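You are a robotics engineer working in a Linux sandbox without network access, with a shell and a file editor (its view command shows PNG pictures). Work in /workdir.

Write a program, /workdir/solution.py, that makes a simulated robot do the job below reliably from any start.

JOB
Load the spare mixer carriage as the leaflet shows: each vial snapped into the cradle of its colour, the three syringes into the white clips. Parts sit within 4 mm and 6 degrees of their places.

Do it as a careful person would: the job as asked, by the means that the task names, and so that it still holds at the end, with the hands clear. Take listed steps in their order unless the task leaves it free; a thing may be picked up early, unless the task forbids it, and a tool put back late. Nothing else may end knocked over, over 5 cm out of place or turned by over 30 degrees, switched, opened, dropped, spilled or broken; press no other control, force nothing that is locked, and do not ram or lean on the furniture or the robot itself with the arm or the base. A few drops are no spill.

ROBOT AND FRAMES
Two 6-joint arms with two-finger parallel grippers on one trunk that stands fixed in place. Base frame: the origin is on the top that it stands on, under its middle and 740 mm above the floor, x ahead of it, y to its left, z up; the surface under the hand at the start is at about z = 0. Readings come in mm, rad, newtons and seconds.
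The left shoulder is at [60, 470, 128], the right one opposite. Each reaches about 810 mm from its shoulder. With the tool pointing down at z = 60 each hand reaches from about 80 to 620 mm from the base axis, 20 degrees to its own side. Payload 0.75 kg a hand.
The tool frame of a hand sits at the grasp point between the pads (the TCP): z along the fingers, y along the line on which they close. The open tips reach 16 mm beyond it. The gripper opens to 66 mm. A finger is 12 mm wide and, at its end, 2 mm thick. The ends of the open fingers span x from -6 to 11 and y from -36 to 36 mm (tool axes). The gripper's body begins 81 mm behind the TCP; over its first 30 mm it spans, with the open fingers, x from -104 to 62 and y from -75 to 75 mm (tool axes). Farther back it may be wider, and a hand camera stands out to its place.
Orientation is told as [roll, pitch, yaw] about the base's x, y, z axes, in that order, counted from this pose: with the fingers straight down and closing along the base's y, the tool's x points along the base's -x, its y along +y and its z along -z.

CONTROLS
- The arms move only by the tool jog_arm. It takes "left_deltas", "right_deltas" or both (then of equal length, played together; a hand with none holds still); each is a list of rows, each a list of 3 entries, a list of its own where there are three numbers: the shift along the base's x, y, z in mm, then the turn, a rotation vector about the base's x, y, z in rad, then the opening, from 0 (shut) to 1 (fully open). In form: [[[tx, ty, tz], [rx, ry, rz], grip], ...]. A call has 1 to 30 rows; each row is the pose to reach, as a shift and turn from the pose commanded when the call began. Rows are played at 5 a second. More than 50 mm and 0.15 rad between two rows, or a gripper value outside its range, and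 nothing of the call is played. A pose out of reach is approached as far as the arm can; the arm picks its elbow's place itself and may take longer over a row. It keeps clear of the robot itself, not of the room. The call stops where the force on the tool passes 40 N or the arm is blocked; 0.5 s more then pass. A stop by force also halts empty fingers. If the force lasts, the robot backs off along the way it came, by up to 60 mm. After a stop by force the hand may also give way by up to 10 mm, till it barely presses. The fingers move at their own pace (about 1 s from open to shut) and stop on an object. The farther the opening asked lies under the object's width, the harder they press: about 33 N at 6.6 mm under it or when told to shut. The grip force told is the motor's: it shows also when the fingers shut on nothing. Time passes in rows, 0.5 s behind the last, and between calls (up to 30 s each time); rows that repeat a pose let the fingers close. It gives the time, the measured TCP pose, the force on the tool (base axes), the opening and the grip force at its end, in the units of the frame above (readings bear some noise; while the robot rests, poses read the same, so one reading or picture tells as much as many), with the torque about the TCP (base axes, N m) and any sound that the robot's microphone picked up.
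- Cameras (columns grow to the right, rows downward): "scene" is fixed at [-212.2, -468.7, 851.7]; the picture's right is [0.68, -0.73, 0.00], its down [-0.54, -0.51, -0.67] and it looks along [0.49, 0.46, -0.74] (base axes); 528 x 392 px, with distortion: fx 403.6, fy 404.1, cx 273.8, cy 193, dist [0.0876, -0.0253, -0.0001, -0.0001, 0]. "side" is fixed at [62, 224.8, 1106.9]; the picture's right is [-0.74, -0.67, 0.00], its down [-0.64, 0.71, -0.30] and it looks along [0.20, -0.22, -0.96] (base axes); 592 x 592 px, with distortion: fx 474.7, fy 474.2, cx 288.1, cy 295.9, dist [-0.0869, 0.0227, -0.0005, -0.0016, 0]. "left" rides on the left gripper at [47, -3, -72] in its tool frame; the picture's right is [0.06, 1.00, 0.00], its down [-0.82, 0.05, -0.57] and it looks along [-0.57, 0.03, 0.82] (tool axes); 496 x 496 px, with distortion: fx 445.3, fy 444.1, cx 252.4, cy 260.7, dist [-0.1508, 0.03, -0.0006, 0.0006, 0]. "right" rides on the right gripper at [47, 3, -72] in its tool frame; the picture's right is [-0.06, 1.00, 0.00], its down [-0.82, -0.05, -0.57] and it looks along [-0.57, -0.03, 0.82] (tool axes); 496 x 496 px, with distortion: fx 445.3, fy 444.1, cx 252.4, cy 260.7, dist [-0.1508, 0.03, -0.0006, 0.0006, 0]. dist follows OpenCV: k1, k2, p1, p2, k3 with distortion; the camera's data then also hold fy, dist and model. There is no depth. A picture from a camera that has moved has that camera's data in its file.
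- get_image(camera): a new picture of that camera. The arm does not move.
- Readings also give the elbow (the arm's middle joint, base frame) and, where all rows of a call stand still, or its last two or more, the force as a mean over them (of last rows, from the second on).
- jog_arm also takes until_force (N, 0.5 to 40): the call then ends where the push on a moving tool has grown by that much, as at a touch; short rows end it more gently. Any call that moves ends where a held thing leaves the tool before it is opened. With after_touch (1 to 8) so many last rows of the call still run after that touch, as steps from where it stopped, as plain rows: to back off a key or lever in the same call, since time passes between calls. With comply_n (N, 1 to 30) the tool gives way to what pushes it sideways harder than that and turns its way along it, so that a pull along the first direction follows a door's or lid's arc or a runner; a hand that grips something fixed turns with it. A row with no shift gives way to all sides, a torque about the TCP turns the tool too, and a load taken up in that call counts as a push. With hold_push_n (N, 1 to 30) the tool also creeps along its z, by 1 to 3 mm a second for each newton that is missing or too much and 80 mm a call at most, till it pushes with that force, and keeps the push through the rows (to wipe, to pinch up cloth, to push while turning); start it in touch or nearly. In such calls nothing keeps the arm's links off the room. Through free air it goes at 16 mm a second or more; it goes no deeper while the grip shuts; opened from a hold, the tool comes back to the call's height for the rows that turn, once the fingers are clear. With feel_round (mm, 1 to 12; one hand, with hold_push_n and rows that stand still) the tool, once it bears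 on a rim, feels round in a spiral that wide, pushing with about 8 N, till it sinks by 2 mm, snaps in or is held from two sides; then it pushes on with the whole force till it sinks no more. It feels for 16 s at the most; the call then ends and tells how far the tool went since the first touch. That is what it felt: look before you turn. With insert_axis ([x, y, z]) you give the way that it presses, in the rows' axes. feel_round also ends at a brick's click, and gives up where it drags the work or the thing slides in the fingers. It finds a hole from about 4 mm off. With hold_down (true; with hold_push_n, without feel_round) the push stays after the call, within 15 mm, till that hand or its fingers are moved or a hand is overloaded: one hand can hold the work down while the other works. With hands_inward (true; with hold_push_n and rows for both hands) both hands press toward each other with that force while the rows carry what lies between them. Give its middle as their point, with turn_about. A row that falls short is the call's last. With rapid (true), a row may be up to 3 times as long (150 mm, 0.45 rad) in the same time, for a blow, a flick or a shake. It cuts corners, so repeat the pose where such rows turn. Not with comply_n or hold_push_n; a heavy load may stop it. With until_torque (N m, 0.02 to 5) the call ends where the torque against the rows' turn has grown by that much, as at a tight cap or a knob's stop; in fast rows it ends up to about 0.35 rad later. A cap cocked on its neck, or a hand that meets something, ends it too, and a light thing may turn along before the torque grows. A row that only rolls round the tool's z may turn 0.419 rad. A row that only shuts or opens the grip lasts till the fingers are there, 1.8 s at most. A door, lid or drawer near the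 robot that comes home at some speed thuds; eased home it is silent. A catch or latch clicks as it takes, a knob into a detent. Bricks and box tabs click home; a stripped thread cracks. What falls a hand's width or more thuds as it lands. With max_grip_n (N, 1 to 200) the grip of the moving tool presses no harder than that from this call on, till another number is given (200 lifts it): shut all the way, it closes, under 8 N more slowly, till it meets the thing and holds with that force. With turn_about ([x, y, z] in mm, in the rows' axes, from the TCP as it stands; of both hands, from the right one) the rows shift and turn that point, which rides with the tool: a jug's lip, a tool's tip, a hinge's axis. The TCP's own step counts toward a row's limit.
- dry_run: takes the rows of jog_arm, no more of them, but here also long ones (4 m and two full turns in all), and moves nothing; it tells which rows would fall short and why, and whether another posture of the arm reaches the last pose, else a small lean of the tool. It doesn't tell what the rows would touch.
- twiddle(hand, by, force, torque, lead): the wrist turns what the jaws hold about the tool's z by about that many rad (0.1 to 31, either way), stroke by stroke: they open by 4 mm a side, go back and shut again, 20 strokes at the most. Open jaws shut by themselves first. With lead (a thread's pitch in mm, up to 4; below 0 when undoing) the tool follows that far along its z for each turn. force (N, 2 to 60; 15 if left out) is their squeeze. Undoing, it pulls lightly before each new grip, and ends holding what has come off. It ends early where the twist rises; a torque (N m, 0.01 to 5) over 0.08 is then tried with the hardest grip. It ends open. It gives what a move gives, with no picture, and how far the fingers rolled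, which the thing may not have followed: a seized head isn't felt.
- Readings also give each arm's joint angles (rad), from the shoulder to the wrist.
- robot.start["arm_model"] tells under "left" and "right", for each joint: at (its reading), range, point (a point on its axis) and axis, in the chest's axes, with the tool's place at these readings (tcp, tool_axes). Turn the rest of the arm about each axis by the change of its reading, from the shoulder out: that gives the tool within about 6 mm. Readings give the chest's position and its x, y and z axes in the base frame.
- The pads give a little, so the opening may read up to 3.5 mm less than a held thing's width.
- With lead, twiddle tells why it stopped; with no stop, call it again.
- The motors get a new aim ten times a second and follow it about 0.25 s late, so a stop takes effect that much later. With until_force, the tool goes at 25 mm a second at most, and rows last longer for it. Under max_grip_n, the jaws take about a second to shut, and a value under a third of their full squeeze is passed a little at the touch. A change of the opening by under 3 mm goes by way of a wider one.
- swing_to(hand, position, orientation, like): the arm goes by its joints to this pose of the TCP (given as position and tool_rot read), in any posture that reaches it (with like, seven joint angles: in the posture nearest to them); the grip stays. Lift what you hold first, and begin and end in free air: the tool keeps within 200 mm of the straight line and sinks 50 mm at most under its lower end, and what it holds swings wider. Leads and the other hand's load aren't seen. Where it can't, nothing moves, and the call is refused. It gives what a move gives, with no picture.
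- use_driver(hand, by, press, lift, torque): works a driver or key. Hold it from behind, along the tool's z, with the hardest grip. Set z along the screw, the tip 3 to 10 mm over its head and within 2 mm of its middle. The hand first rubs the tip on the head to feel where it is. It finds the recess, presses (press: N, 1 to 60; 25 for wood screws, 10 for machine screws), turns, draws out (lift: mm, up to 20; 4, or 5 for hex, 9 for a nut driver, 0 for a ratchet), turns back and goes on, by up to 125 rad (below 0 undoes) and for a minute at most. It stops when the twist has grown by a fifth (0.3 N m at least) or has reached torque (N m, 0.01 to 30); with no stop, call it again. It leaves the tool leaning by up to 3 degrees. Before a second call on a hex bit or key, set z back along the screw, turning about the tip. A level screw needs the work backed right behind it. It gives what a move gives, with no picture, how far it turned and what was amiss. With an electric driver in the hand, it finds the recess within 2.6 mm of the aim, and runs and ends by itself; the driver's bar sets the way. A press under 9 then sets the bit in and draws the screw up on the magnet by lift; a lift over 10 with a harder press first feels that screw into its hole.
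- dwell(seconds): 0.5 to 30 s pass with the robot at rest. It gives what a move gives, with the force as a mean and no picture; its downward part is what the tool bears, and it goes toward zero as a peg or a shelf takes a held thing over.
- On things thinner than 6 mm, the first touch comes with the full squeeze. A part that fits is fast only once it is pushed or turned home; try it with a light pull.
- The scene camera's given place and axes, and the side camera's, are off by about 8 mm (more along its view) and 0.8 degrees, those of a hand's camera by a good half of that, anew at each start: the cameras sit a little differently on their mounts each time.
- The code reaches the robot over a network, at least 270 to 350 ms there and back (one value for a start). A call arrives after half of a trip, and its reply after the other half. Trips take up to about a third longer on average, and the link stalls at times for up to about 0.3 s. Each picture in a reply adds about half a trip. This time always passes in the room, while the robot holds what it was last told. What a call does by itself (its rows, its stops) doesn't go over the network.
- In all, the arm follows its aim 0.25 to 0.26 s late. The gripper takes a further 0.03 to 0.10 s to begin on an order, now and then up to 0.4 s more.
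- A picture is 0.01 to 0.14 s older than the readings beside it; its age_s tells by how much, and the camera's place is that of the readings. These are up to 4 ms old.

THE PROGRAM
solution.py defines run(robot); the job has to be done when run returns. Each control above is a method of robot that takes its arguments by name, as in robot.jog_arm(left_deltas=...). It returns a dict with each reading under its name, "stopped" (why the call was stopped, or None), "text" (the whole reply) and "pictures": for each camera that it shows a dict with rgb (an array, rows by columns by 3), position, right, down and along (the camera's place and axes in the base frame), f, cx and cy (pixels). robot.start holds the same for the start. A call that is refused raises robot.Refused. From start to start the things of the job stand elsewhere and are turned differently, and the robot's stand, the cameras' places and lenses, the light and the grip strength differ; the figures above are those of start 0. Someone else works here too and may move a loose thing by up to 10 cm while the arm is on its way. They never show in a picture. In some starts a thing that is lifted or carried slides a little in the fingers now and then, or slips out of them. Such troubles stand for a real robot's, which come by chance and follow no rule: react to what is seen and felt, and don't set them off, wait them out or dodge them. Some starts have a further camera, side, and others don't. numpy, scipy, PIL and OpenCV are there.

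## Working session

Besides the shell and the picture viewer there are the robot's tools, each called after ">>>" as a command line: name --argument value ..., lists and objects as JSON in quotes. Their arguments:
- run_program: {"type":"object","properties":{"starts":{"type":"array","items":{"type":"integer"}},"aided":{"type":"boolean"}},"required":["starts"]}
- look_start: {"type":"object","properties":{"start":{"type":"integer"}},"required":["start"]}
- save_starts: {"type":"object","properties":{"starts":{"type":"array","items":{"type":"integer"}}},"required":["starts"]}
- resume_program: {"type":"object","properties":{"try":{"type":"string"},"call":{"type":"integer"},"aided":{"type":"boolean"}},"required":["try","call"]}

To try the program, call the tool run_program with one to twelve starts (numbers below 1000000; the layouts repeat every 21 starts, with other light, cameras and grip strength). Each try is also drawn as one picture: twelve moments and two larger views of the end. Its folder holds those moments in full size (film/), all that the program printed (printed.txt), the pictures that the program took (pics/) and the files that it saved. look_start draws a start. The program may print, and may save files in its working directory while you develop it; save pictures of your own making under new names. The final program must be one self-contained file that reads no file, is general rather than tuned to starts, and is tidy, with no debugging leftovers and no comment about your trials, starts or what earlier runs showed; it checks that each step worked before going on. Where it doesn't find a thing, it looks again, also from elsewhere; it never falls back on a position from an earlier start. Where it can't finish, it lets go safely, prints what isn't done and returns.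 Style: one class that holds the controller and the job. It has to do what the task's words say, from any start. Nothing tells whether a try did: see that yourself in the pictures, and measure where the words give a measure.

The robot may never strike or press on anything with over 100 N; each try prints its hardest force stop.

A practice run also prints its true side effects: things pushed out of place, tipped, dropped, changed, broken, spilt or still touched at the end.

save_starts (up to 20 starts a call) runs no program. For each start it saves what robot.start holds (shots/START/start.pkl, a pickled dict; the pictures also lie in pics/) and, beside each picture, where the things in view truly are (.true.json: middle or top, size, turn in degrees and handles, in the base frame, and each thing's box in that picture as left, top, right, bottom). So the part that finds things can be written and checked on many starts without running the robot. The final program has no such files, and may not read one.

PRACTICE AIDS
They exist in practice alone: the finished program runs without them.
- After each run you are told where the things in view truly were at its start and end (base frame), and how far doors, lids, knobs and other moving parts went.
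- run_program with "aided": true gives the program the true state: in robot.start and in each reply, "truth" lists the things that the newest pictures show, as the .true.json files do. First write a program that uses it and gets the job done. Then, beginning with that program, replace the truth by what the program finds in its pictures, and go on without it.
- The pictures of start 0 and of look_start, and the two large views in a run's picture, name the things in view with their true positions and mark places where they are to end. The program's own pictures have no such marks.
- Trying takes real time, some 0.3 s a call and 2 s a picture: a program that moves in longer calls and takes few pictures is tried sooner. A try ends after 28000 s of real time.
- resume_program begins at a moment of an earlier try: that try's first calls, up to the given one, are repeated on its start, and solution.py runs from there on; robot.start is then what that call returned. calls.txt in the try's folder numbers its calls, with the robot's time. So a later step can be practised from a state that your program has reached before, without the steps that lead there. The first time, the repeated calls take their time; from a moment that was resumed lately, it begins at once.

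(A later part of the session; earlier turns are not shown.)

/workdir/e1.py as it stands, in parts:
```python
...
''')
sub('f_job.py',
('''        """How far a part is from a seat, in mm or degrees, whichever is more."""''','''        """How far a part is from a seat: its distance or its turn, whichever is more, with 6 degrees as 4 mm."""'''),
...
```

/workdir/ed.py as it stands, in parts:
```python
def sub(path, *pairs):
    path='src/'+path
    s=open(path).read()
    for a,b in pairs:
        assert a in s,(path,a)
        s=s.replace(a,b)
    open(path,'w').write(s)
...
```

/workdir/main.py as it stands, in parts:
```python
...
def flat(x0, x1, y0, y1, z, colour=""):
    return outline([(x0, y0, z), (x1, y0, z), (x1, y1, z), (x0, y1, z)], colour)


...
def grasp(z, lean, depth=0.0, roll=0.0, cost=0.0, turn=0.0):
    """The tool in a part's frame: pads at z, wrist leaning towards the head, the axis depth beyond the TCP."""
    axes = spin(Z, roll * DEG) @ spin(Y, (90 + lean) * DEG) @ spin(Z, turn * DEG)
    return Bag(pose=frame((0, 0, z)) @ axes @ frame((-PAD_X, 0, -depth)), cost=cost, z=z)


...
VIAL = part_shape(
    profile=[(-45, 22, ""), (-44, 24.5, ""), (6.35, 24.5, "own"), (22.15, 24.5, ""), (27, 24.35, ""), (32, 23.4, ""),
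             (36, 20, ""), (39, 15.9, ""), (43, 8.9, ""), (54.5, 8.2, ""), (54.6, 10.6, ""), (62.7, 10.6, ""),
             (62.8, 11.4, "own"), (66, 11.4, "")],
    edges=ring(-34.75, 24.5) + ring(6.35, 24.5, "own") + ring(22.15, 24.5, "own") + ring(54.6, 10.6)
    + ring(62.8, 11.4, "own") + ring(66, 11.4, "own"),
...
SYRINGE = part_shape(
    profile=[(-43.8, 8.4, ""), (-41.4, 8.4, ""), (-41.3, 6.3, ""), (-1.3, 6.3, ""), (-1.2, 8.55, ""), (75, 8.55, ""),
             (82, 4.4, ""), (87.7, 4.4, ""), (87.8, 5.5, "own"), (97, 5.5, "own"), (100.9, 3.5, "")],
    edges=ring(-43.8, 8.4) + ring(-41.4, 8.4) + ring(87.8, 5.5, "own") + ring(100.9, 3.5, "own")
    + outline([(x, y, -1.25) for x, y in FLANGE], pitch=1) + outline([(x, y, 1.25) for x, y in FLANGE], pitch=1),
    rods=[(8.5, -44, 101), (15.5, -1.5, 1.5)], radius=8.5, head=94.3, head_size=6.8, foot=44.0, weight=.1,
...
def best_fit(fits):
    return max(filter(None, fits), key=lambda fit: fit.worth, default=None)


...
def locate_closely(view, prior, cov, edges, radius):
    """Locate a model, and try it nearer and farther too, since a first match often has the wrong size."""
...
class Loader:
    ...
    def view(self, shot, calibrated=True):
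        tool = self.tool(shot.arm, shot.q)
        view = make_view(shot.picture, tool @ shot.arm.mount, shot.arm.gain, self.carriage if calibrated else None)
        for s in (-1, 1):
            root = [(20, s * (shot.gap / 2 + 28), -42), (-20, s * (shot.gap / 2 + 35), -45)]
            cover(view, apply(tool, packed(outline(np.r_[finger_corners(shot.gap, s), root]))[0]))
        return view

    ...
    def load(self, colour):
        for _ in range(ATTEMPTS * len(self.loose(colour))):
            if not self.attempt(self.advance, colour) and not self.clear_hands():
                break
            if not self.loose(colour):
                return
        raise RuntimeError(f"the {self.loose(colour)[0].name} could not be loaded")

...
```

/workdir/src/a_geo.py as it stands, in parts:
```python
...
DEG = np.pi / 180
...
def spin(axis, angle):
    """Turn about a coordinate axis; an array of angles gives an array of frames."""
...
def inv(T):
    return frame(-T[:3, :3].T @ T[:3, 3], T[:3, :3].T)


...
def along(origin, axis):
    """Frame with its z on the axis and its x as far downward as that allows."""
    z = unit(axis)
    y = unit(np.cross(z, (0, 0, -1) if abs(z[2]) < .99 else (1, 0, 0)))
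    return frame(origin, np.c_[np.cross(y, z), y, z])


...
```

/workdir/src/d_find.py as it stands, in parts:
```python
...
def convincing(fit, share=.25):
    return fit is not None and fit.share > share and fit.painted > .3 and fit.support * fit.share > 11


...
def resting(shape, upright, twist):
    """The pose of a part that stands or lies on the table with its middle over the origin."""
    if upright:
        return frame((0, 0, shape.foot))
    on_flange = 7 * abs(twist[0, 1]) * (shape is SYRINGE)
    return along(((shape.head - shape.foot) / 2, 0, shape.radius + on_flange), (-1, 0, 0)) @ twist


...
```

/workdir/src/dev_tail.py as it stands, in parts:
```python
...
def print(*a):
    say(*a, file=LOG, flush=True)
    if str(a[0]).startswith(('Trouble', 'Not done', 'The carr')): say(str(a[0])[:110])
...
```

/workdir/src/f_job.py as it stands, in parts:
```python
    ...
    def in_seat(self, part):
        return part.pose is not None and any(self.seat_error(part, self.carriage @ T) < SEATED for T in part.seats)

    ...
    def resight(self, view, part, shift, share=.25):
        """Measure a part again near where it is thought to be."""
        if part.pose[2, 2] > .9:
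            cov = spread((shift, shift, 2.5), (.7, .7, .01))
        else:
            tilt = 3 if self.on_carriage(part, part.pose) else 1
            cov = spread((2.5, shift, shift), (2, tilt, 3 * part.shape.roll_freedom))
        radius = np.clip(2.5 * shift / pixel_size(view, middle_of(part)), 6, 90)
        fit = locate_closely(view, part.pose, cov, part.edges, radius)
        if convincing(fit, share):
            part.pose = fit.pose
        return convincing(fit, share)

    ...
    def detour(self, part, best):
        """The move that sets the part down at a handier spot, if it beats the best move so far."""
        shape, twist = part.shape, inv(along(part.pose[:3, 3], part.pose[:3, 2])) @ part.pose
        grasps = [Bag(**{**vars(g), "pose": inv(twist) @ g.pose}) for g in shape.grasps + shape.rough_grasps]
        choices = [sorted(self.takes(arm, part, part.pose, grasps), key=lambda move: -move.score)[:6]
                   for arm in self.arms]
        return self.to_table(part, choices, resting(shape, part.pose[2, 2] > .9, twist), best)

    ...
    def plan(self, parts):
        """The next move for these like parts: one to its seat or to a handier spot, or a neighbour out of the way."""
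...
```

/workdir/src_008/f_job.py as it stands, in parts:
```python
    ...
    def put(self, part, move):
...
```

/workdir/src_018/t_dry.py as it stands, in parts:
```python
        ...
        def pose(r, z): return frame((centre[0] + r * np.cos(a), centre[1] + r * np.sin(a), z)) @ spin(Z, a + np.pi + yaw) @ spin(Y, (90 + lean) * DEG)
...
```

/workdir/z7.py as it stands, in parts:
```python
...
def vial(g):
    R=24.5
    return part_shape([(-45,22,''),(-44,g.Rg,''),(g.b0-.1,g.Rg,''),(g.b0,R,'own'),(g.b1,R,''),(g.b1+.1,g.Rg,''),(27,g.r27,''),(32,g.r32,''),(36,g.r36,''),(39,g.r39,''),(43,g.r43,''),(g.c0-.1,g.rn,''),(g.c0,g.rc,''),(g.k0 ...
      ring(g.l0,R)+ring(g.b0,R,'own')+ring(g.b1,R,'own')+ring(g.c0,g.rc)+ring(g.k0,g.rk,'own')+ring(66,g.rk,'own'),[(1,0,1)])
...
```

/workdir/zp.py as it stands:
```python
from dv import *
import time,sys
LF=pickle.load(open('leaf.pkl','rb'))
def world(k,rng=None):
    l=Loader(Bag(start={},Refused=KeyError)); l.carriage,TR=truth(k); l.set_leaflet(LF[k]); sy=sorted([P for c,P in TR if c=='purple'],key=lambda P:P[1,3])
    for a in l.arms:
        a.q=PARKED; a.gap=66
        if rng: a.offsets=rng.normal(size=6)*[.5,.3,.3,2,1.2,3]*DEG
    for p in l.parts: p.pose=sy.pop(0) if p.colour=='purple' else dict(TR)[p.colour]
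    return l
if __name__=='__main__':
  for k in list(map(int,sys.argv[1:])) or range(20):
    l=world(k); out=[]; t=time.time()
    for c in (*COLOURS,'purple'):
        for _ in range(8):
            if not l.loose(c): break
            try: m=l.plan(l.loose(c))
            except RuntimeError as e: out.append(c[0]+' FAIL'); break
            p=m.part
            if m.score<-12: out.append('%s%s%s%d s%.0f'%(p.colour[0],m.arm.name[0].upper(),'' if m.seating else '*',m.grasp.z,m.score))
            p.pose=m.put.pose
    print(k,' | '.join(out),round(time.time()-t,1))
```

```bash
cd /workdir; cat src/d_find.py; python3 - <<'E'
import pickle, numpy as np
np.set_printoptions(suppress=True, precision=2, linewidth=200)
L=pickle.load(open('runs/018_start19/log.pkl','rb'))
for i in list(range(84,92))+list(range(106,130))+[140,160,200,236]:
    s=L['shots'][i]
    print(i, [(f[0], f[1][:3,3].round(), np.round(np.degrees(np.arctan2(f[1][2,1], f[1][2,0]))), f[2]) for f in s['fits']])
E
```

```text
# ---------------------------------------------------------------- finding things

def gaze(target, distance, heading, pitch):
    """Camera poses that look at the target from that distance, along that heading and that far downward."""
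    facing = frame(target) @ spin(Z, heading) @ spin(Y, np.pi / 2 + pitch) @ spin(Z, np.pi / 2)
    return facing @ frame(np.multiply.outer(distance, (0, 0, -1)))


def guess_carriage(view):
    """The carriage's rough pose from two of its colour tags, or None."""
    tags = [(colour, at_height(view, pixel, TAG[1]))
            for colour in COLOURS for pixel, area in blobs(view, colour) if area > 100]
    spots, colours = CARRIAGE.spots
    best, most = None, 11
    for (first, a), (second, b) in combinations(tags, 2):
        span = CRADLE_Y[first] - CRADLE_Y[second]
        if span and abs(length(a - b) / span - 1) < .2:
            T = (frame((a + b) / 2) @ spin(Z, np.arctan2(b[0] - a[0], a[1] - b[1]))
                 @ frame((-TAG[0], -(CRADLE_Y[first] + CRADLE_Y[second]) / 2, -TAG[1])))
            pixels, keep = in_sight(view, apply(T, spots))
            score = sum((1.5 * sample(paint_map(view, c), pixels) - .5)[keep & (colours == c)].sum() for c in COLOURS)
            if score > most:
                best, most = T, score
    return best


def convincing(fit, share=.25):
    return fit is not None and fit.share > share and fit.painted > .3 and fit.support * fit.share > 11


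def edge_score(view, part, pose, radius=0):
    points, colours, pixels, normals = visible_edges(view, pose, part.edges)
    return shift_scores(view, pixels, normals, colours, radius).max() / (len(points) + 60)


def sized(view, point, area, size):
    """Whether a patch of that area can be a mark of that size at this point."""
    return .55 < np.sqrt(area / np.pi) * pixel_size(view, point) / size < 1.35


def pale_streaks(view):
    """Middle and direction of each pale patch on the table that is as long and narrow as a syringe's plunger."""
    streaks, bare = [], Bag(**{**vars(view), "free": view.free.copy()})
    cover(bare, apply(view.carriage, np.r_[CARRIAGE.edges[0], CARRIAGE.edges[0] * (1.04, 1, .4)]))
    pale = np.uint8(paint_map(view, "pale")) * bare.free
    for contour in cv2.findContours(pale, cv2.RETR_LIST, cv2.CHAIN_APPROX_NONE)[0]:
        ways = rays(view, contour)
        if len(contour) > 40 and ways[:, 2].max() < -.5:
            points = view.eye + ways * (SYRINGE.radius - view.eye[2]) / ways[:, 2:]
            sizes, axes = np.linalg.eigh(np.cov(points.T))
            if 3 < sizes[1] ** .5 < 12 and 12 < sizes[2] ** .5 < 50:
                streaks.append((points.mean(0), axes[:, 2]))
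    return streaks


def spot_parts(view, part):
    """Fits of all that looks like this part, standing (a vial) or lying (a syringe) on the table."""
    shape = part.shape
    heads = [(at_height(view, pixel, shape.foot + shape.head if shape is VIAL else shape.radius), area)
             for pixel, area in blobs(view, part.colour)]
    heads = [head for head, area in heads if sized(view, head, area, shape.head_size)]
    if shape is VIAL:
        fits = [locate(view, frame(head - (0, 0, shape.head)), spread((8, 8, 1), .3), part.edges, 6) for head in heads]
        return [fit for fit in fits if convincing(fit, .3)]
    groups = [[along(head - shape.head * axis, axis) for axis in directions(3, [0])] for head in heads]
    groups += [[along(middle - z * sense * axis, sense * axis) for sense in (-1, 1) for z in range(-30, 45, 2)]
               for middle, axis in pale_streaks(view)]
    groups = [sorted(guesses, key=lambda T: edge_score(view, part, T))[-3:] for guesses in groups]
    cov = spread((1, 6, 6), (3, .3, .3))
    fits = [best_fit(locate(view, T, cov, part.edges, 4) for T in guesses) for guesses in groups]
    return [fit for fit in fits if convincing(fit, .3) and fit.support > 75]


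def directions(pitch, tilts):
    """Unit vectors all round, so many degrees apart, at each of these tilts."""
    yaw, tilt = np.array(list(product(range(0, 360, pitch), tilts))).T * DEG
    return np.c_[np.cos(yaw) * np.cos(tilt), np.sin(yaw) * np.cos(tilt), np.sin(tilt)]


def crossing(origins, ways):
    """The point nearest to these lines, and its distance from the farthest of them."""
    across = np.eye(3) - np.einsum("na,nb->nab", ways, ways)
    point = np.linalg.solve(across.sum(0) + 1e-9 * np.eye(3), np.einsum("nab,nb->a", across, origins))
    return point, length(np.cross(ways, point - origins)).max()


def mark_points(views, part):
    """Points where two pictures agree in showing a patch like the part's painted mark."""
    lines = [(view, rays(view, pixel)[0], area) for view in views for pixel, area in blobs(view, part.colour)]
    points = []
    for pair in combinations(lines, 2):
        (a, b), ways, _ = zip(*pair)
        if a is not b and ways[0] @ ways[1] < np.cos(10 * DEG):
            point, miss = crossing(np.array([a.eye, b.eye]), ways)
            right_size = all(sized(view, point, area, part.shape.mark_size) for view, _, area in pair)
            if miss < 6 and -12 < point[2] < 165 and right_size:
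                points.append(point)
    return points


def fit_anyhow(views, part, point, hints):
    """Fit a part that may lie any way with its mark near the point to several pictures; hints are poses to try."""
    shape, lines = part.shape, []
    for view in views:
        ways = [rays(view, pixel)[0] for pixel, area in blobs(view, part.colour)
                if sized(view, point, area, shape.mark_size)]
        way = max(ways, key=lambda way: way @ (point - view.eye), default=None)
        if way is not None and length(np.cross(way, point - view.eye)) < 30:
            lines.append((view.eye, way))
    guesses = []
    if len(lines) > 1:
        eyes, ways = packed(lines)
        for axis in directions(5, range(-48, 49, 12)):
            mark = crossing(eyes + shape.mark_bulge * unit(ways - np.outer(ways @ axis, axis)), ways)[0]
            guesses.append(along(mark - shape.mark * axis, axis))
    guesses = [T for T in guesses if lowest(part, T) > -12]
    guesses = sorted(guesses, key=lambda T: sum(edge_score(view, part, T, 6) for view in views))[-8:]
    guesses = [T @ spin(Z, roll * DEG) for T in guesses for roll in ((0,) if shape is VIAL else (0, -35, 35, 90))]
    guesses += hints + [fit.pose for view in views for fit in spot_parts(view, part)
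                        if length(mark_of(part, fit.pose) - point) < 30]
    cov = spread(8, (6, 8, 15 * shape.roll_freedom))
    return best_fit(refine(views, T, part.edges, T, cov, (12, 9, 7, 5, 4, 3, 2, 2)) for T in guesses)


def mark_of(part, pose):
    return apply(pose, (0, 0, part.shape.mark))


def middle_of(part, pose=None):
    return apply(part.pose if pose is None else pose, (0, 0, (part.shape.head - part.shape.foot) / 2))


def among(part, parts):
    return any(part is other for other in parts)


def lowest(part, pose):
    z, radius = part.shape.profile
    return (pose[2, 3] + z * pose[2, 2] - radius * length(pose[2, :2])).min()


def levelled(part, pose):
    """The pose put right on the table, if it is nearly so."""
    if abs(lowest(part, pose)) < 9:
        if pose[2, 2] > .99:
            return frame((*pose[:2, 3], part.shape.foot))
        if abs(pose[2, 2]) < .06 and (part.shape is VIAL or abs(pose[2, 1]) < .3):
            return along((*pose[:2, 3], part.shape.radius), pose[:3, 2] * (1, 1, 0))
    return along(pose[:3, 3], pose[:3, 2]) if part.shape is VIAL else pose


def resting(shape, upright, twist):
    """The pose of a part that stands or lies on the table with its middle over the origin."""
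    if upright:
        return frame((0, 0, shape.foot))
    on_flange = 7 * abs(twist[0, 1]) * (shape is SYRINGE)
    return along(((shape.head - shape.foot) / 2, 0, shape.radius + on_flange), (-1, 0, 0)) @ twist


def slid_holds(shape, hold, gap, swing):
    """Poses in the tool frame into which a part may have slid, or swung by so many degrees, at this finger gap."""
    places = [z for z in np.arange(-shape.foot, shape.head, 4) if abs(2 * np.interp(z, *shape.profile) - gap - 1.5) < 4]
    axes, outward = frame(axes=hold[:3, :3]), unit(hold[2, :2])
    return [frame((PAD_X, 0, 6)) @ spin(Y, pitch * DEG) @ axes @ frame((*(-depth * outward), -z))
            for z, depth, pitch in product(places, range(-9, 16, 4), range(-swing, swing + 1, 8))]


def between_pads(hold):
    return length(apply(inv(hold), (PAD_X, 0, 0))[:2]) < 17


def guess_leaflet(views, carriage):
    """The pose of the leaflet's foot, from where the pictures show paper and where bare table, and how well it fits."""
    across, up = np.r_[-240, -218, np.linspace(-202, 202, 14), 218, 240], [-30, -8, 8, 30, 70, 120, 200, 280]
    u, v = (grid.ravel() for grid in np.meshgrid(across, up))
    sheet = np.c_[np.where(v > 0, v * np.sin(LEAFLET_LEAN), v), u, np.maximum(v, 0) * np.cos(LEAFLET_LEAN)]
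    inside = (np.abs(u) < 210) & (v > 0)
    maps = []
    for view in views:
        cover(view, apply(carriage, CARRIAGE.edges[0]))
        red, green, blue = cv2.split(view.rgb + 1)
        paper = (red > 1.04 * blue) & (red < 1.35 * blue) & (green > 1.035 * blue) & (green > 110)
        maps.append(cv2.blur(np.float32(np.dstack([paper, blue > 1.06 * red])), (15, 15)))

    def poses(grid):
        return carriage @ frame(grid * (1, 1, 0)) @ spin(Z, grid[..., 2] * DEG)

    def scores(grid):
        points = apply(poses(grid), sheet).reshape(-1, 3)
        total = np.zeros((len(points), 2))
        for view, found in zip(views, maps):
            pixels, keep = in_sight(view, points)
            total[keep] += found[pixels[keep, 1].astype(int), pixels[keep, 0].astype(int)]
        paper, table = total.T.reshape(2, len(grid), -1)
        return np.where(inside, paper - 2 * table, .3 * table - 2 * paper).sum(1)

    grid = np.array(list(product(range(-20, 381, 30), range(-700, 401, 40), range(-30, 31, 15))), float)
    for size in (1, 1, .5, .5, .25, .125):
        score = scores(grid)
        best = grid[score.argmax()]
        grid = best + size * np.array(list(product(range(-30, 31, 15), (-20, 0, 20), range(-10, 11, 5))))
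    return poses(best), score.max()


84 [('purple', array([ 238., -268.,    7.]), np.float64(-179.0), np.True_)]
85 []
86 [('purple', array([ 445., -331.,   15.]), np.float64(120.0), True)]
87 [('purple', array([ 445., -331.,   15.]), np.float64(120.0), True)]
88 [('purple', array([ 445., -331.,   15.]), np.float64(120.0), True)]
89 [('purple', array([ 278., -456.,    9.]), np.float64(-180.0), np.True_)]
90 [('purple', array([ 278., -455.,    8.]), np.float64(-179.0), np.True_)]
91 [('purple', array([ 307., -109.,  123.]), np.float64(179.0), np.True_)]
106 [('purple', array([ 308., -161.,   70.]), np.float64(-179.0), np.True_)]
107 [('purple', array([ 307., -160.,   70.]), np.float64(178.0), np.True_)]
108 [('purple', array([ 467., -332.,    8.]), np.float64(118.0), np.True_)]
109 [('purple', array([ 467., -331.,    6.]), np.float64(111.0), np.True_)]
110 [('purple', array([ 466., -333.,    9.]), np.float64(111.0), np.True_)]
111 [('purple', array([ 452., -459.,   57.]), np.float64(120.0), np.True_)]
112 [('purple', array([ 441., -460.,   30.]), np.float64(121.0), np.True_)]
113 [('purple', array([ 443., -458.,    7.]), np.float64(111.0), np.True_)]
114 [('purple', array([ 443., -459.,    8.]), np.float64(110.0), np.True_)]
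115 [('purple', array([ 443., -459.,    7.]), np.float64(111.0), np.True_)]
116 [('purple', array([ 404., -342.,   66.]), np.float64(111.0), np.True_)]
117 [('purple', array([ 405., -340.,   27.]), np.float64(113.0), np.True_)]
118 [('purple', array([ 404., -340.,    6.]), np.float64(110.0), np.True_)]
119 [('purple', array([ 403., -341.,    8.]), np.float64(106.0), np.True_)]
120 [('purple', array([ 402., -340.,    6.]), np.float64(111.0), np.True_)]
121 [('purple', array([ 403., -342.,   65.]), np.float64(111.0), np.True_)]
122 [('purple', array([ 406., -340.,   29.]), np.float64(111.0), np.True_)]
123 [('purple', array([ 406., -340.,    7.]), np.float64(108.0), np.True_)]
124 [('purple', array([ 406., -339.,    7.]), np.float64(108.0), np.True_)]
125 [('purple', array([ 407., -339.,    6.]), np.float64(108.0), np.True_)]
126 [('purple', array([ 403., -341.,   65.]), np.float64(107.0), np.True_)]
127 [('purple', array([ 403., -339.,   28.]), np.float64(106.0), np.True_)]
128 [('purple', array([ 407., -339.,    6.]), np.float64(107.0), np.True_)]
129 [('purple', array([ 408., -339.,    7.]), np.float64(107.0), np.True_)]
140 [('purple', array([ 326., -340.,   27.]), np.float64(91.0), np.True_)]
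160 [('purple', array([ 405., -338.,    5.]), np.float64(111.0), np.True_)]
200 [('purple', array([ 284., -341.,   67.]), np.float64(93.0), np.True_)]
236 [('purple', array([ 266., -341.,   29.]), np.float64(97.0), np.False_)]
```

```bash
cd /workdir; cat so.py; python3 so.py 018_start19 3 1 108 110 113 115 118 120
```

```text
# so.py RUN ncols scale ids : shots with overlay of the fits made in them
import sys
from dv import *
l,S,d=load(sys.argv[1]); n=int(sys.argv[2]); sc=float(sys.argv[3]); ids=[]
for a in sys.argv[4:]:
    if '-' in a: x,y=a.split('-'); ids+=range(int(x),min(len(S),int(y or 9999)+1))
    else: ids.append(int(a))
mont([draw(l.view(S[i]),[(P,partial(part_edges,SYRINGE if c=='purple' else VIAL,c),(255,0,255) if ok else (0,0,255)) for c,P,ok in S[i].fits],sc,str(i)) for i in ids],n)
```

View /workdir/v/a.png

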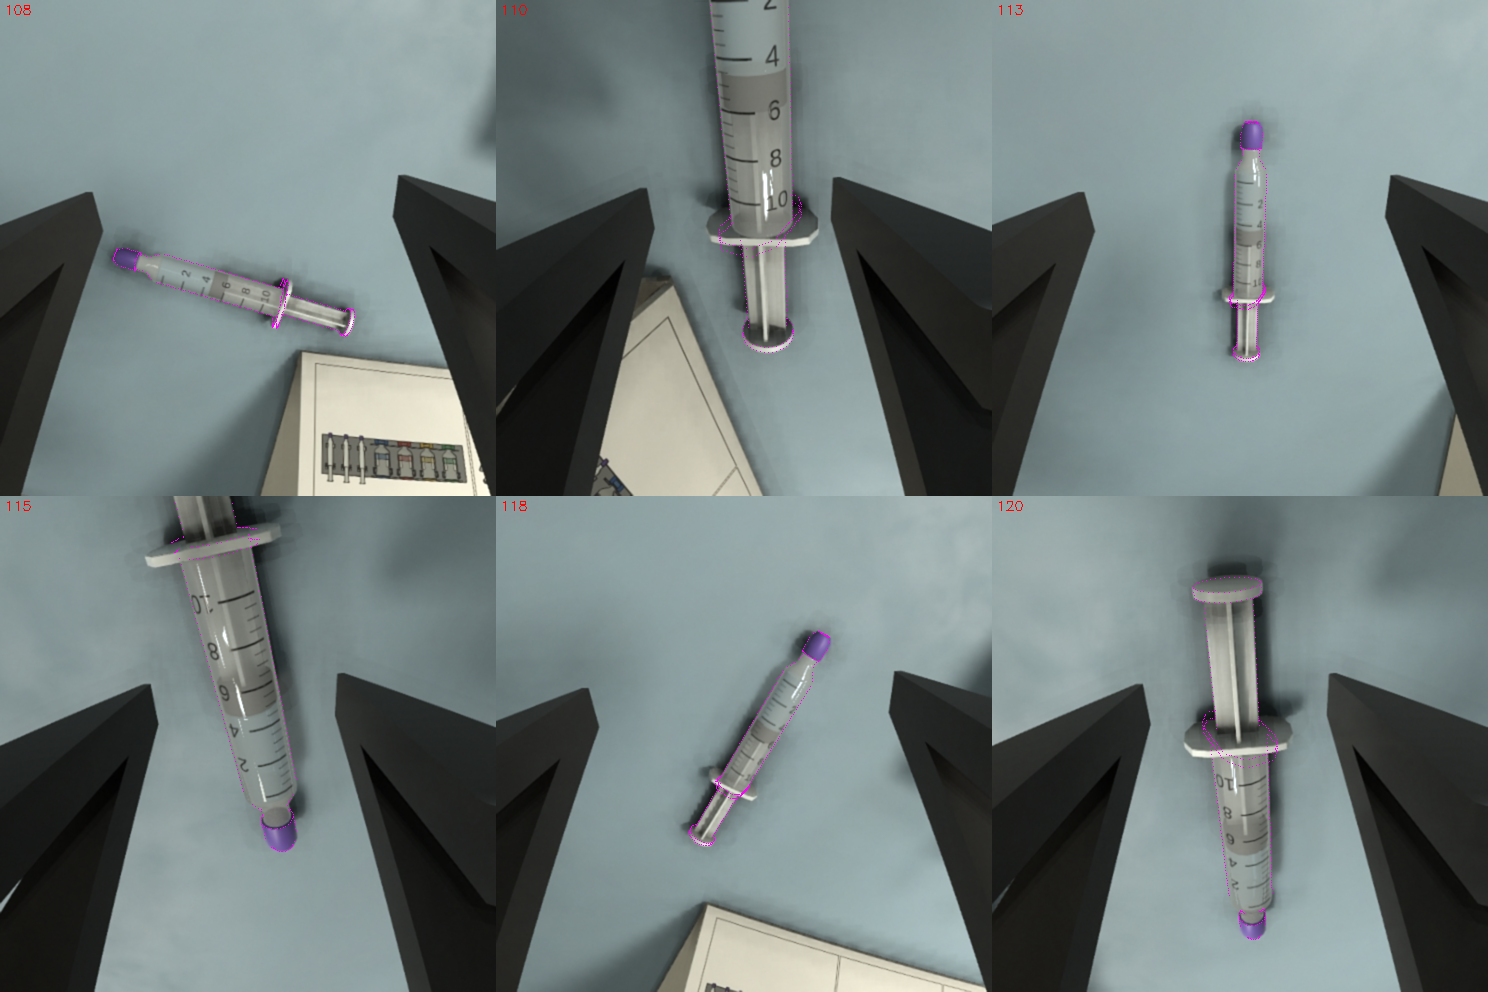

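```bash
cd /workdir; cp -r src src_019pre; cat ed.py; grep -n "def along" -A8 src/a_geo.py; grep -n "def best_fit" -A4 src/*.py; grep -n "def locate_closely" -A10 src/*.py; cat src/t_job.py; cat src/t_drop.py; cat dv.py
```

```text
def sub(path, *pairs):
    path='src/'+path
    s=open(path).read()
    for a,b in pairs:
        assert a in s,(path,a)
        s=s.replace(a,b)
    open(path,'w').write(s)
def span(path, a, b, new):
    path='src/'+path
    s=open(path).read(); i=s.index(a); j=s.index(b,i+1) if b else len(s)
    open(path,'w').write(s[:i]+new+s[j:])
85:def along(origin, axis):
86-    """Frame with its z on the axis and its x as far downward as that allows."""
87-    z = unit(axis)
88-    y = unit(np.cross(z, (0, 0, -1) if abs(z[2]) < .99 else (1, 0, 0)))
89-    return frame(origin, np.c_[np.cross(y, z), y, z])
90-
91-
92-def spread(shift, turn):
93-    """Covariance of a pose in its own axes, from standard deviations in mm and degrees."""
src/c_vision.py:156:def best_fit(fits):
src/c_vision.py-157-    return max(filter(None, fits), key=lambda fit: fit.worth, default=None)
src/c_vision.py-158-
src/c_vision.py-159-
src/c_vision.py-160-def ridge_maps(view, colour):
src/c_vision.py:209:def locate_closely(view, prior, cov, edges, radius):
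src/c_vision.py-210-    """Locate a model, and try it nearer and farther too, since a first match often has the wrong size."""
src/c_vision.py-211-    fit = locate(view, prior, cov, edges, radius)
src/c_vision.py-212-    points = visible_edges(view, fit.pose, edges)[0] if fit else []
src/c_vision.py-213-    if len(points):
src/c_vision.py-214-        sight = apply(fit.pose, points.mean(0)) - view.eye
src/c_vision.py-215-        starts = [frame(sight * k) @ fit.pose for k in (-.1, -.06, -.03, 0, .03, .07)]
src/c_vision.py-216-        fit = best_fit([fit] + [refine([view], T, edges, prior, cov, (12, 9, 7, 5, 4, 3, 2)) for T in starts])
src/c_vision.py-217-    return fit
src/c_vision.py-218-
src/c_vision.py-219-
def run(robot):
    d = Dev(robot)
    try: d.work()
    except BaseException: say(traceback.format_exc()[-600:]); print(traceback.format_exc())
    d.save()
class Drop(Dev):
    def __init__(self, robot):
        self.rng = np.random.default_rng(int(abs(robot.start['left_position'][0]) * 1000 + robot.start['right_position'][2] * 10) + SEED)
        self.todo = set(self.rng.choice(4, 2, replace=False).tolist() + [4 + int(self.rng.integers(3))]); self.armed = False
        super().__init__(robot)
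    def go(self, arm, goal):
        k = [i for i, p in enumerate(self.parts) if p is arm.held]
        if k and k[0] in self.todo:
            self.todo.discard(k[0]); self.armed = True
        super().go(arm, goal)
    def jog(self, arm, aims):
        if self.armed and arm.held:
            self.armed = False
            n = int(len(aims) * self.rng.uniform(.3, .8))
            super().jog(arm, aims[:n]); self.grip(arm, min(66., arm.gap + 14)); self.grip(arm, 0.0)
            P = self.tool(arm) @ arm.hold
            print('TEXT DROP', arm.held.name, P[:3, 3].round(), P[:3, 2])
            raise RuntimeError('injected drop')
        super().jog(arm, aims)
SEED = 5
def run(robot):
    d = Drop(robot)
    try: d.work()
    except BaseException: say(traceback.format_exc()[-600:]); print(traceback.format_exc())
    d.save()
import cv2,numpy as np
from main import *
def draw(view,items,s=2,label=''):
    im=cv2.resize(np.clip(view.rgb,0,255).astype('u1')[:,:,::-1],None,fx=s,fy=s,interpolation=cv2.INTER_CUBIC if s>1 else cv2.INTER_AREA).copy()
    for T,edges,col in items:
        P,C,uv,n=visible_edges(view,T,edges)
        for u in uv:
            c=tuple(((u+.5)*s-.5).round().astype(int).tolist()); cv2.circle(im,c,1 if s>1.2 else 0,col,-1)
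    cv2.putText(im,label,(4,14),0,.45,(0,0,255),1)
    return im
def mont(ims,n,path='v/a.png'):
    ims=list(ims)
    while len(ims)%n: ims.append(ims[0]*0)
    cv2.imwrite(path,np.vstack([np.hstack(ims[i:i+n]) for i in range(0,len(ims),n)]))
np.set_printoptions(suppress=True,linewidth=200,precision=2)
D6=np.array([1,1,1,1/DEG,1/DEG,1/DEG])
import pickle,glob,json
from functools import partial
def load(run):
    d=pickle.load(open(glob.glob(f'runs/{run}/log.pkl')[0],'rb'))
    l=Loader(Bag(start={},Refused=KeyError)); l.carriage=d['carriage']
    if d.get('foot') is not None: l.set_leaflet(d['foot'])
    fs=sorted((f for f in glob.glob(f'runs/{run}/pics/*t.png') if '/000_' not in f),key=lambda f:int(f.split('/')[-1].split('_')[0]))
    class Lazy(dict):
        def __missing__(s,k): return cv2.imread(s['file'])[:,:,::-1]
    for s,f in zip(d['shots'],fs[-len(d['shots']):]): s['picture']=Lazy(s['picture'],file=f)
    for a,k in zip(l.arms,d['arms']):
        a.__dict__.update(k); a.q=PARKED; a.gap=66
    A={a.name:a for a in l.arms}
    return l,[Bag(**{**s,'arm':A[s['arm']],'id':i}) for i,s in enumerate(d['shots'])],d
def truth(k):
    d={}
    for f in glob.glob(f'shots/{k%21}/pics/*.true.json'):
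        for t in json.load(open(f))['things']: d[(t['name'],tuple(t.get('centre',[])))]=t
    out=[]; car=None
    for (n,c),t in sorted(d.items()):
        if 'vial' in n: out.append((n.split('-')[0],frame((c[0],c[1],45))))
        elif 'syringe' in n:
            a=(t['yaw']+90)*DEG; ax=-np.array([np.cos(a),np.sin(a),0]); out.append(('purple',along(np.r_[c[:2],8.5]-29.5*ax,ax)))
        elif 'cradle' in n: car=frame((c[0],c[1]-CRADLE_Y[n.split()[0]]-(27 if 'left' in n else -27),0))
    return car,out
def _sl(self,foot):
    self.leaflet=[block(foot @ spin(Y, LEAFLET_LEAN), (-6, -214, -30), (110, 214, 302)),block(foot, (100, -214, -30), (197, 214, 200)),block(self.carriage, (410, -2000, -500), (900, 2000, 2000))]
Loader.set_leaflet=_sl
```

```bash
cd /workdir; python3 - <<'E'
from ed import *
sub('d_find.py',('''def levelled(part, pose):''','''def roll_of(part, pose):
    """By what angle a syringe is rolled from lying flat on its flange; nil for a vial."""
    return np.arcsin(np.clip(pose[2, 1], -1, 1)) * np.copysign(part.shape is SYRINGE, -pose[2, 0])


def levelled(part, pose):'''),
('''(part.shape is VIAL or abs(pose[2, 1]) < .3)''','''abs(roll_of(part, pose)) < .3'''))
sub('f_job.py',('''        """Measure a part again near where it is thought to be."""''','''        """Measure a part again near where it is thought to be. A syringe that lay on edge may have fallen flat."""'''),
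('''        fit = locate_closely(view, part.pose, cov, part.edges, radius)
        if convincing(fit, share):''','''        roll = roll_of(part, part.pose)
        fit = best_fit(locate_closely(view, part.pose @ spin(Z, turn), cov, part.edges, radius)
                       for turn in ((0, -roll) if abs(roll) > .3 else (0,)))
        if convincing(fit, share):'''),
('''        """The move that sets the part down at a handier spot, if it beats the best move so far."""
        shape, twist = part.shape, inv(along(part.pose[:3, 3], part.pose[:3, 2])) @ part.pose
        grasps = [Bag(**{**vars(g), "pose": inv(twist) @ g.pose}) for g in shape.grasps + shape.rough_grasps]
''','''        """The move that sets the part down at a handier spot, and less on edge, if it beats the best move so far."""
        shape, unroll = part.shape, spin(Z, -np.clip(roll_of(part, part.pose) / 2, -.3, .3))
        twist = inv(along(part.pose[:3, 3], part.pose[:3, 2])) @ part.pose @ unroll
        grasps = [Bag(**{**vars(g), "pose": inv(twist) @ g.pose}) for g in shape.grasps + shape.rough_grasps]
'''),
('''resting(shape, part.pose[2, 2] > .9, twist), best)''','''resting(shape, part.pose[2, 2] > .9, twist @ unroll), best)'''))
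E
sed -n 1,40p src/a_geo.py; grep -n "def spin" -A6 src/a_geo.py; ./mk.sh; python3 lint.py; cat > t1.py <<'E'
from dv import *
l,S,d=load('018_start19')
p=l.parts[4]
for i in (108,113,118,123,128):
    s=S[i]
    # prior: the pose that the run had for the rolled syringe
    P=[q for c,q in s.parts if c=='purple' and q is not None and abs(q[2,1])>.5][0]
    p.pose=P; print(i,'roll',roll_of(p,P)/DEG, 'unrolled', roll_of(p,P@spin(Z,-roll_of(p,P)))/DEG, end=' ')
    ok=l.resight(l.view(s),p,5); print(ok,p.pose[:3,3],p.pose[:3,2],roll_of(p,p.pose)/DEG, 'lev',levelled(p,p.pose)[:3,3])
# plan for a syringe on edge
for k,(c,P) in enumerate(S[108].parts): l.parts[k].pose=P
p=[q for q in l.parts if not l.in_seat(q)][0]
for xy,yaw,r in (((445,-331),-92,90),((300,-350),170,90),((250,-400),200,-90),((300,-400),140,60),((300,-400),140,100)):
    ax=np.array([np.cos(yaw*DEG),np.sin(yaw*DEG),-.1]); p.pose=along((*xy,15.4),ax)@spin(Z,r*DEG)
    try:
        m=l.plan([p]); print(xy,yaw,r,'->',m.arm.name,m.seating,m.put.pose[:3,3],roll_of(p,m.put.pose)/DEG,m.grasp.z,m.take.opening,m.take.score,m.score)
    except RuntimeError as e: print(xy,e)
E
OMP_NUM_THREADS=1 python3 t1.py
```

```text
"""Load the mixer carriage: each vial into the cradle of its colour, then the three syringes into the clips.

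The hand cameras find the things by fitting edge models of them, and the arms are calibrated on the carriage. Each part
is measured before it is taken, in the hand, and in its seat; one that slides or falls is found and taken again.

Lengths are in mm and angles in rad. Poses are 4 x 4 frames, in the base frame unless named otherwise.
"""
from functools import partial
from itertools import combinations, product
from types import SimpleNamespace as Bag

import cv2
import numpy as np
from scipy.optimize import least_squares
from scipy.spatial.transform import Rotation

DEG = np.pi / 180
X, Y, Z = 0, 1, 2


# ---------------------------------------------------------------- frames

def rot(vector):
    return cv2.Rodrigues(np.array(vector, float))[0]


def rotvec(matrix):
    return Rotation.from_matrix(matrix).as_rotvec()


def frame(origin=(0, 0, 0), axes=np.eye(3)):
    origin = np.asarray(origin, float)
    T = np.zeros(origin.shape[:-1] + (4, 4)) + np.eye(4)
    T[..., :3, :3], T[..., :3, 3] = axes, origin
    return T


def spin(axis, angle):
    """Turn about a coordinate axis; an array of angles gives an array of frames."""
    T = np.zeros(np.shape(angle) + (4, 4)) + np.eye(4)
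38:def spin(axis, angle):
39-    """Turn about a coordinate axis; an array of angles gives an array of frames."""
40-    T = np.zeros(np.shape(angle) + (4, 4)) + np.eye(4)
41-    i, j = (axis + 1) % 3, (axis + 2) % 3
42-    T[..., i, i] = T[..., j, j] = np.cos(angle)
43-    T[..., j, i], T[..., i, j] = np.sin(angle), -np.sin(angle)
44-    return T
unused ['X', 'run', '__init__']
unused fields set()
tool {'self'}
joints {'self'}
lag_terms {'self'}
balls {'self'}
balance {'self'}
seat_error {'self'}
108 roll 60.37161973614831 unrolled 0.41544976926544813 True [ 467.68 -330.85    6.66] [-0.05 -1.   -0.02] 0.635632415494326 lev [ 467.68 -330.85    8.5 ]
113 roll 61.752814885735496 unrolled 0.0019501846840813209 True [ 442.93 -458.5     6.84] [-1.    0.02  0.  ] 1.3157129975981696 lev [ 442.93 -458.5     8.5 ]
118 roll 69.09736701958587 unrolled 0.005104702874266788 True [ 403.94 -339.87    7.04] [-1.   -0.02  0.  ] 0.2616768668546709 lev [ 403.94 -339.87    8.5 ]
123 roll 70.3932464391658 unrolled 0.004450329776352976 True [ 405.5  -340.59    7.3 ] [-1.   -0.02  0.  ] 0.36315901940388745 lev [ 405.5  -340.59    8.5 ]
128 roll 72.34921010261984 unrolled 0.00399499229124036 True [ 406.38 -338.67    7.06] [-1. -0.  0.] -0.09670757752627285 lev [ 406.38 -338.67    8.5 ]
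(445, -331) -92 90 -> right False [ 445.15 -420.     14.28] 55.622532291647694 28 28.0 -5.699288211812258 -42.37672938581532
(300, -350) 170 90 -> right False [ 325.15 -420.     14.28] 55.62253229164769 -25 40.0 -2.672556571730143 -44.6319869932279
(250, -400) 200 -90 -> right False [ 405.15 -380.     14.28] -55.62253229164769 45 28.0 -4.814651083909403 -44.83913938718466
(300, -400) 140 60 -> right False [ 365.15 -420.     11.53] 25.62253229198559 28 28.0 -3.1826120288738995 -29.769545803581774
(300, -400) 140 100 -> right False [ 325.15 -380.     13.5 ] -45.62253229179898 28 28.0 -8.020047233671537 -170.26804328053288
```

```bash
cd /workdir; OMP_NUM_THREADS=1 python3 zp.py 2>&1 | tail -22 | cut -c1-200; ./mk.sh t_job.py; sed -n 284,290p runs/018_start19/calls.txt | cut -c1-120
```

```text
0 yL-2 s-18 | pR28 s-29 1.5
1 pR*66 s-20 1.7
2 gL*24 s-24 | pR*94 s-32 2.5
3 gL4 s-13 | bL*24 s-19 5.1
4 bL*24 s-18 10.6
5 gL*24 s-22 2.5
6 gL*24 s-28 | gL4 s-16 | yL0 s-13 | pR28 s-13 20.7
7 pR28 s-16 0.9
8 pR28 s-20 1.1
9 yL*59 s-24 | rL*24 s-16 3.2
10 bL*24 s-17 | pR28 s-20 3.3
11 pR*94 s-23 1.4
12 yL0 s-14 | pR*94 s-19 1.7
13 pR*-25 s-21 | pR*94 s-18 2.6
14 yL*59 s-23 | pR28 s-34 2.1
15 rL*24 s-20 1.9
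16 gL4 s-14 | pR28 s-16 1.0
17 rL*24 s-22 2.2
18 rL-2 s-15 | pR28 s-18 1.0
19 bL-2 s-16 | pR*66 s-21 1.6
284 689.0 s get_image
285 693.6 s jog_arm
286 693.9 s get_image
287 702.9 s jog_arm
288 708.8 s jog_arm
289 709.2 s get_image
290 712.4 s jog_arm
```

>>> resume_program --try "018_start19" --call 286

```text
start 19: the program ran to its end; ended at 1104 s after 166 calls; force stops 0; side effects: load vial red was dropped, not set down; load vial blue was dropped, not set down; picture: runs/019_start19/film.png
truly, at the start (base frame, mm): green-capped vial middle [175.0, 224.0, 55.0], turned 98.0 degrees; yellow-capped vial middle [106.0, 1.0, 55.0], turned 148.0 degrees; red-capped vial middle [371.0, 348.0, 55.0], turned -17.0 degrees; blue-capped vial middle [217.0, 489.0, 55.0], turned -142.0 degrees; diluent syringe middle [215.0, -274.0, 9.0], turned -85.0 degrees; diluent syringe middle [383.0, -363.0, 9.0], turned -87.0 degrees; diluent syringe middle [256.0, -466.0, 9.0], turned -73.0 degrees; yellow cradle right clip middle [316.0, 79.0, 82.0], turned to -0.0 degrees (shut 0.0, open 14.0); red cradle left clip middle [316.0, 56.0, 82.0], turned to -0.0 degrees (shut 0.0, open 14.0); yellow cradle left clip middle [316.0, 133.0, 82.0], turned to -0.0 degrees (shut 0.0, open 14.0); red cradle right clip middle [316.0, 2.0, 82.0], turned to -0.0 degrees (shut 0.0, open 14.0); green cradle right clip middle [316.0, 156.0, 82.0], turned to -0.0 degrees (shut 0.0, open 14.0); blue cradle left clip middle [316.0, -21.0, 82.0], turned to -0.0 degrees (shut 0.0, open 14.0); green cradle left clip middle [316.0, 210.0, 82.0], turned to -0.0 degrees (shut 0.0, open 14.0); blue cradle right clip middle [316.0, -75.0, 82.0], turned to -0.0 degrees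 (shut 0.0, open 14.0); leaflet middle [581.0, -93.0, 133.0], turned -85.0 degrees
truly, at the end (base frame, mm): green-capped vial middle [275.0, 183.0, 75.0], turned -90.0 degrees; yellow-capped vial middle [277.0, 106.0, 74.0], turned 90.0 degrees; red-capped vial middle [276.0, 29.0, 74.0], turned -90.0 degrees; blue-capped vial middle [277.0, -48.0, 74.0], turned -90.0 degrees; diluent syringe middle [215.0, -274.0, 9.0], turned -85.0 degrees; diluent syringe middle [449.0, -363.0, 13.0], turned -12.0 degrees; diluent syringe middle [256.0, -466.0, 9.0], turned -73.0 degrees; green cradle left clip middle [316.0, 210.0, 82.0], turned to -0.0 degrees (shut 0.0, open 14.0); carriage third clip left jaw middle [253.0, -204.0, 68.0], turned to -0.0 degrees (shut 0.0, open 14.0)
truly, parts that move: yellow cradle right clip turns from 0 (shut) to 14 (open) degrees: -0 at the start, -0 to 2.6 on the way, -0 at the end; red cradle left clip turns from 0 (shut) to 14 (open) degrees: -0 at the start, -0 to 4.8 on the way, -0 at the end; yellow cradle left clip turns from 0 (shut) to 14 (open) degrees: -0 at the start, -0 to 4.6 on the way, -0 at the end; red cradle right clip turns from 0 (shut) to 14 (open) degrees: -0 at the start, -0 to 3.7 on the way, -0 at the end; green cradle right clip turns from 0 (shut) to 14 (open) degrees: -0 at the start, -0 to 5.3 on the way, -0 at the end; blue cradle left clip turns from 0 (shut) to 14 (open) degrees: -0 at the start, -0 to 6.8 on the way, -0 at the end; green cradle left clip turns from 0 (shut) to 14 (open) degrees: -0 at the start, -0 to 4 on the way, -0 at the end; blue cradle right clip turns from 0 (shut) to 14 (open) degrees: -0 at the start, -0 to 5.7 on the way, -0 at the end
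Trouble: no way to get hold of the green vial
Trouble: no way to get hold of the green vial
Trouble: no way to get hold of the green vial
Trouble: no way to get hold of the green vial
Trouble: no way to get hold of the green vial
Trouble: no way to get hold of the green vial
Trouble: no way to get hold of the green vial
Trouble: no way to get hold of the green vial
Trouble: no way to get hold of the green vial
Trouble: no way to get hold of the green vial
Trouble: the green vial could not be loaded
Not done, not in place: green vial, yellow vial, red vial, blue vial, syringe, syringe, syringe.
```

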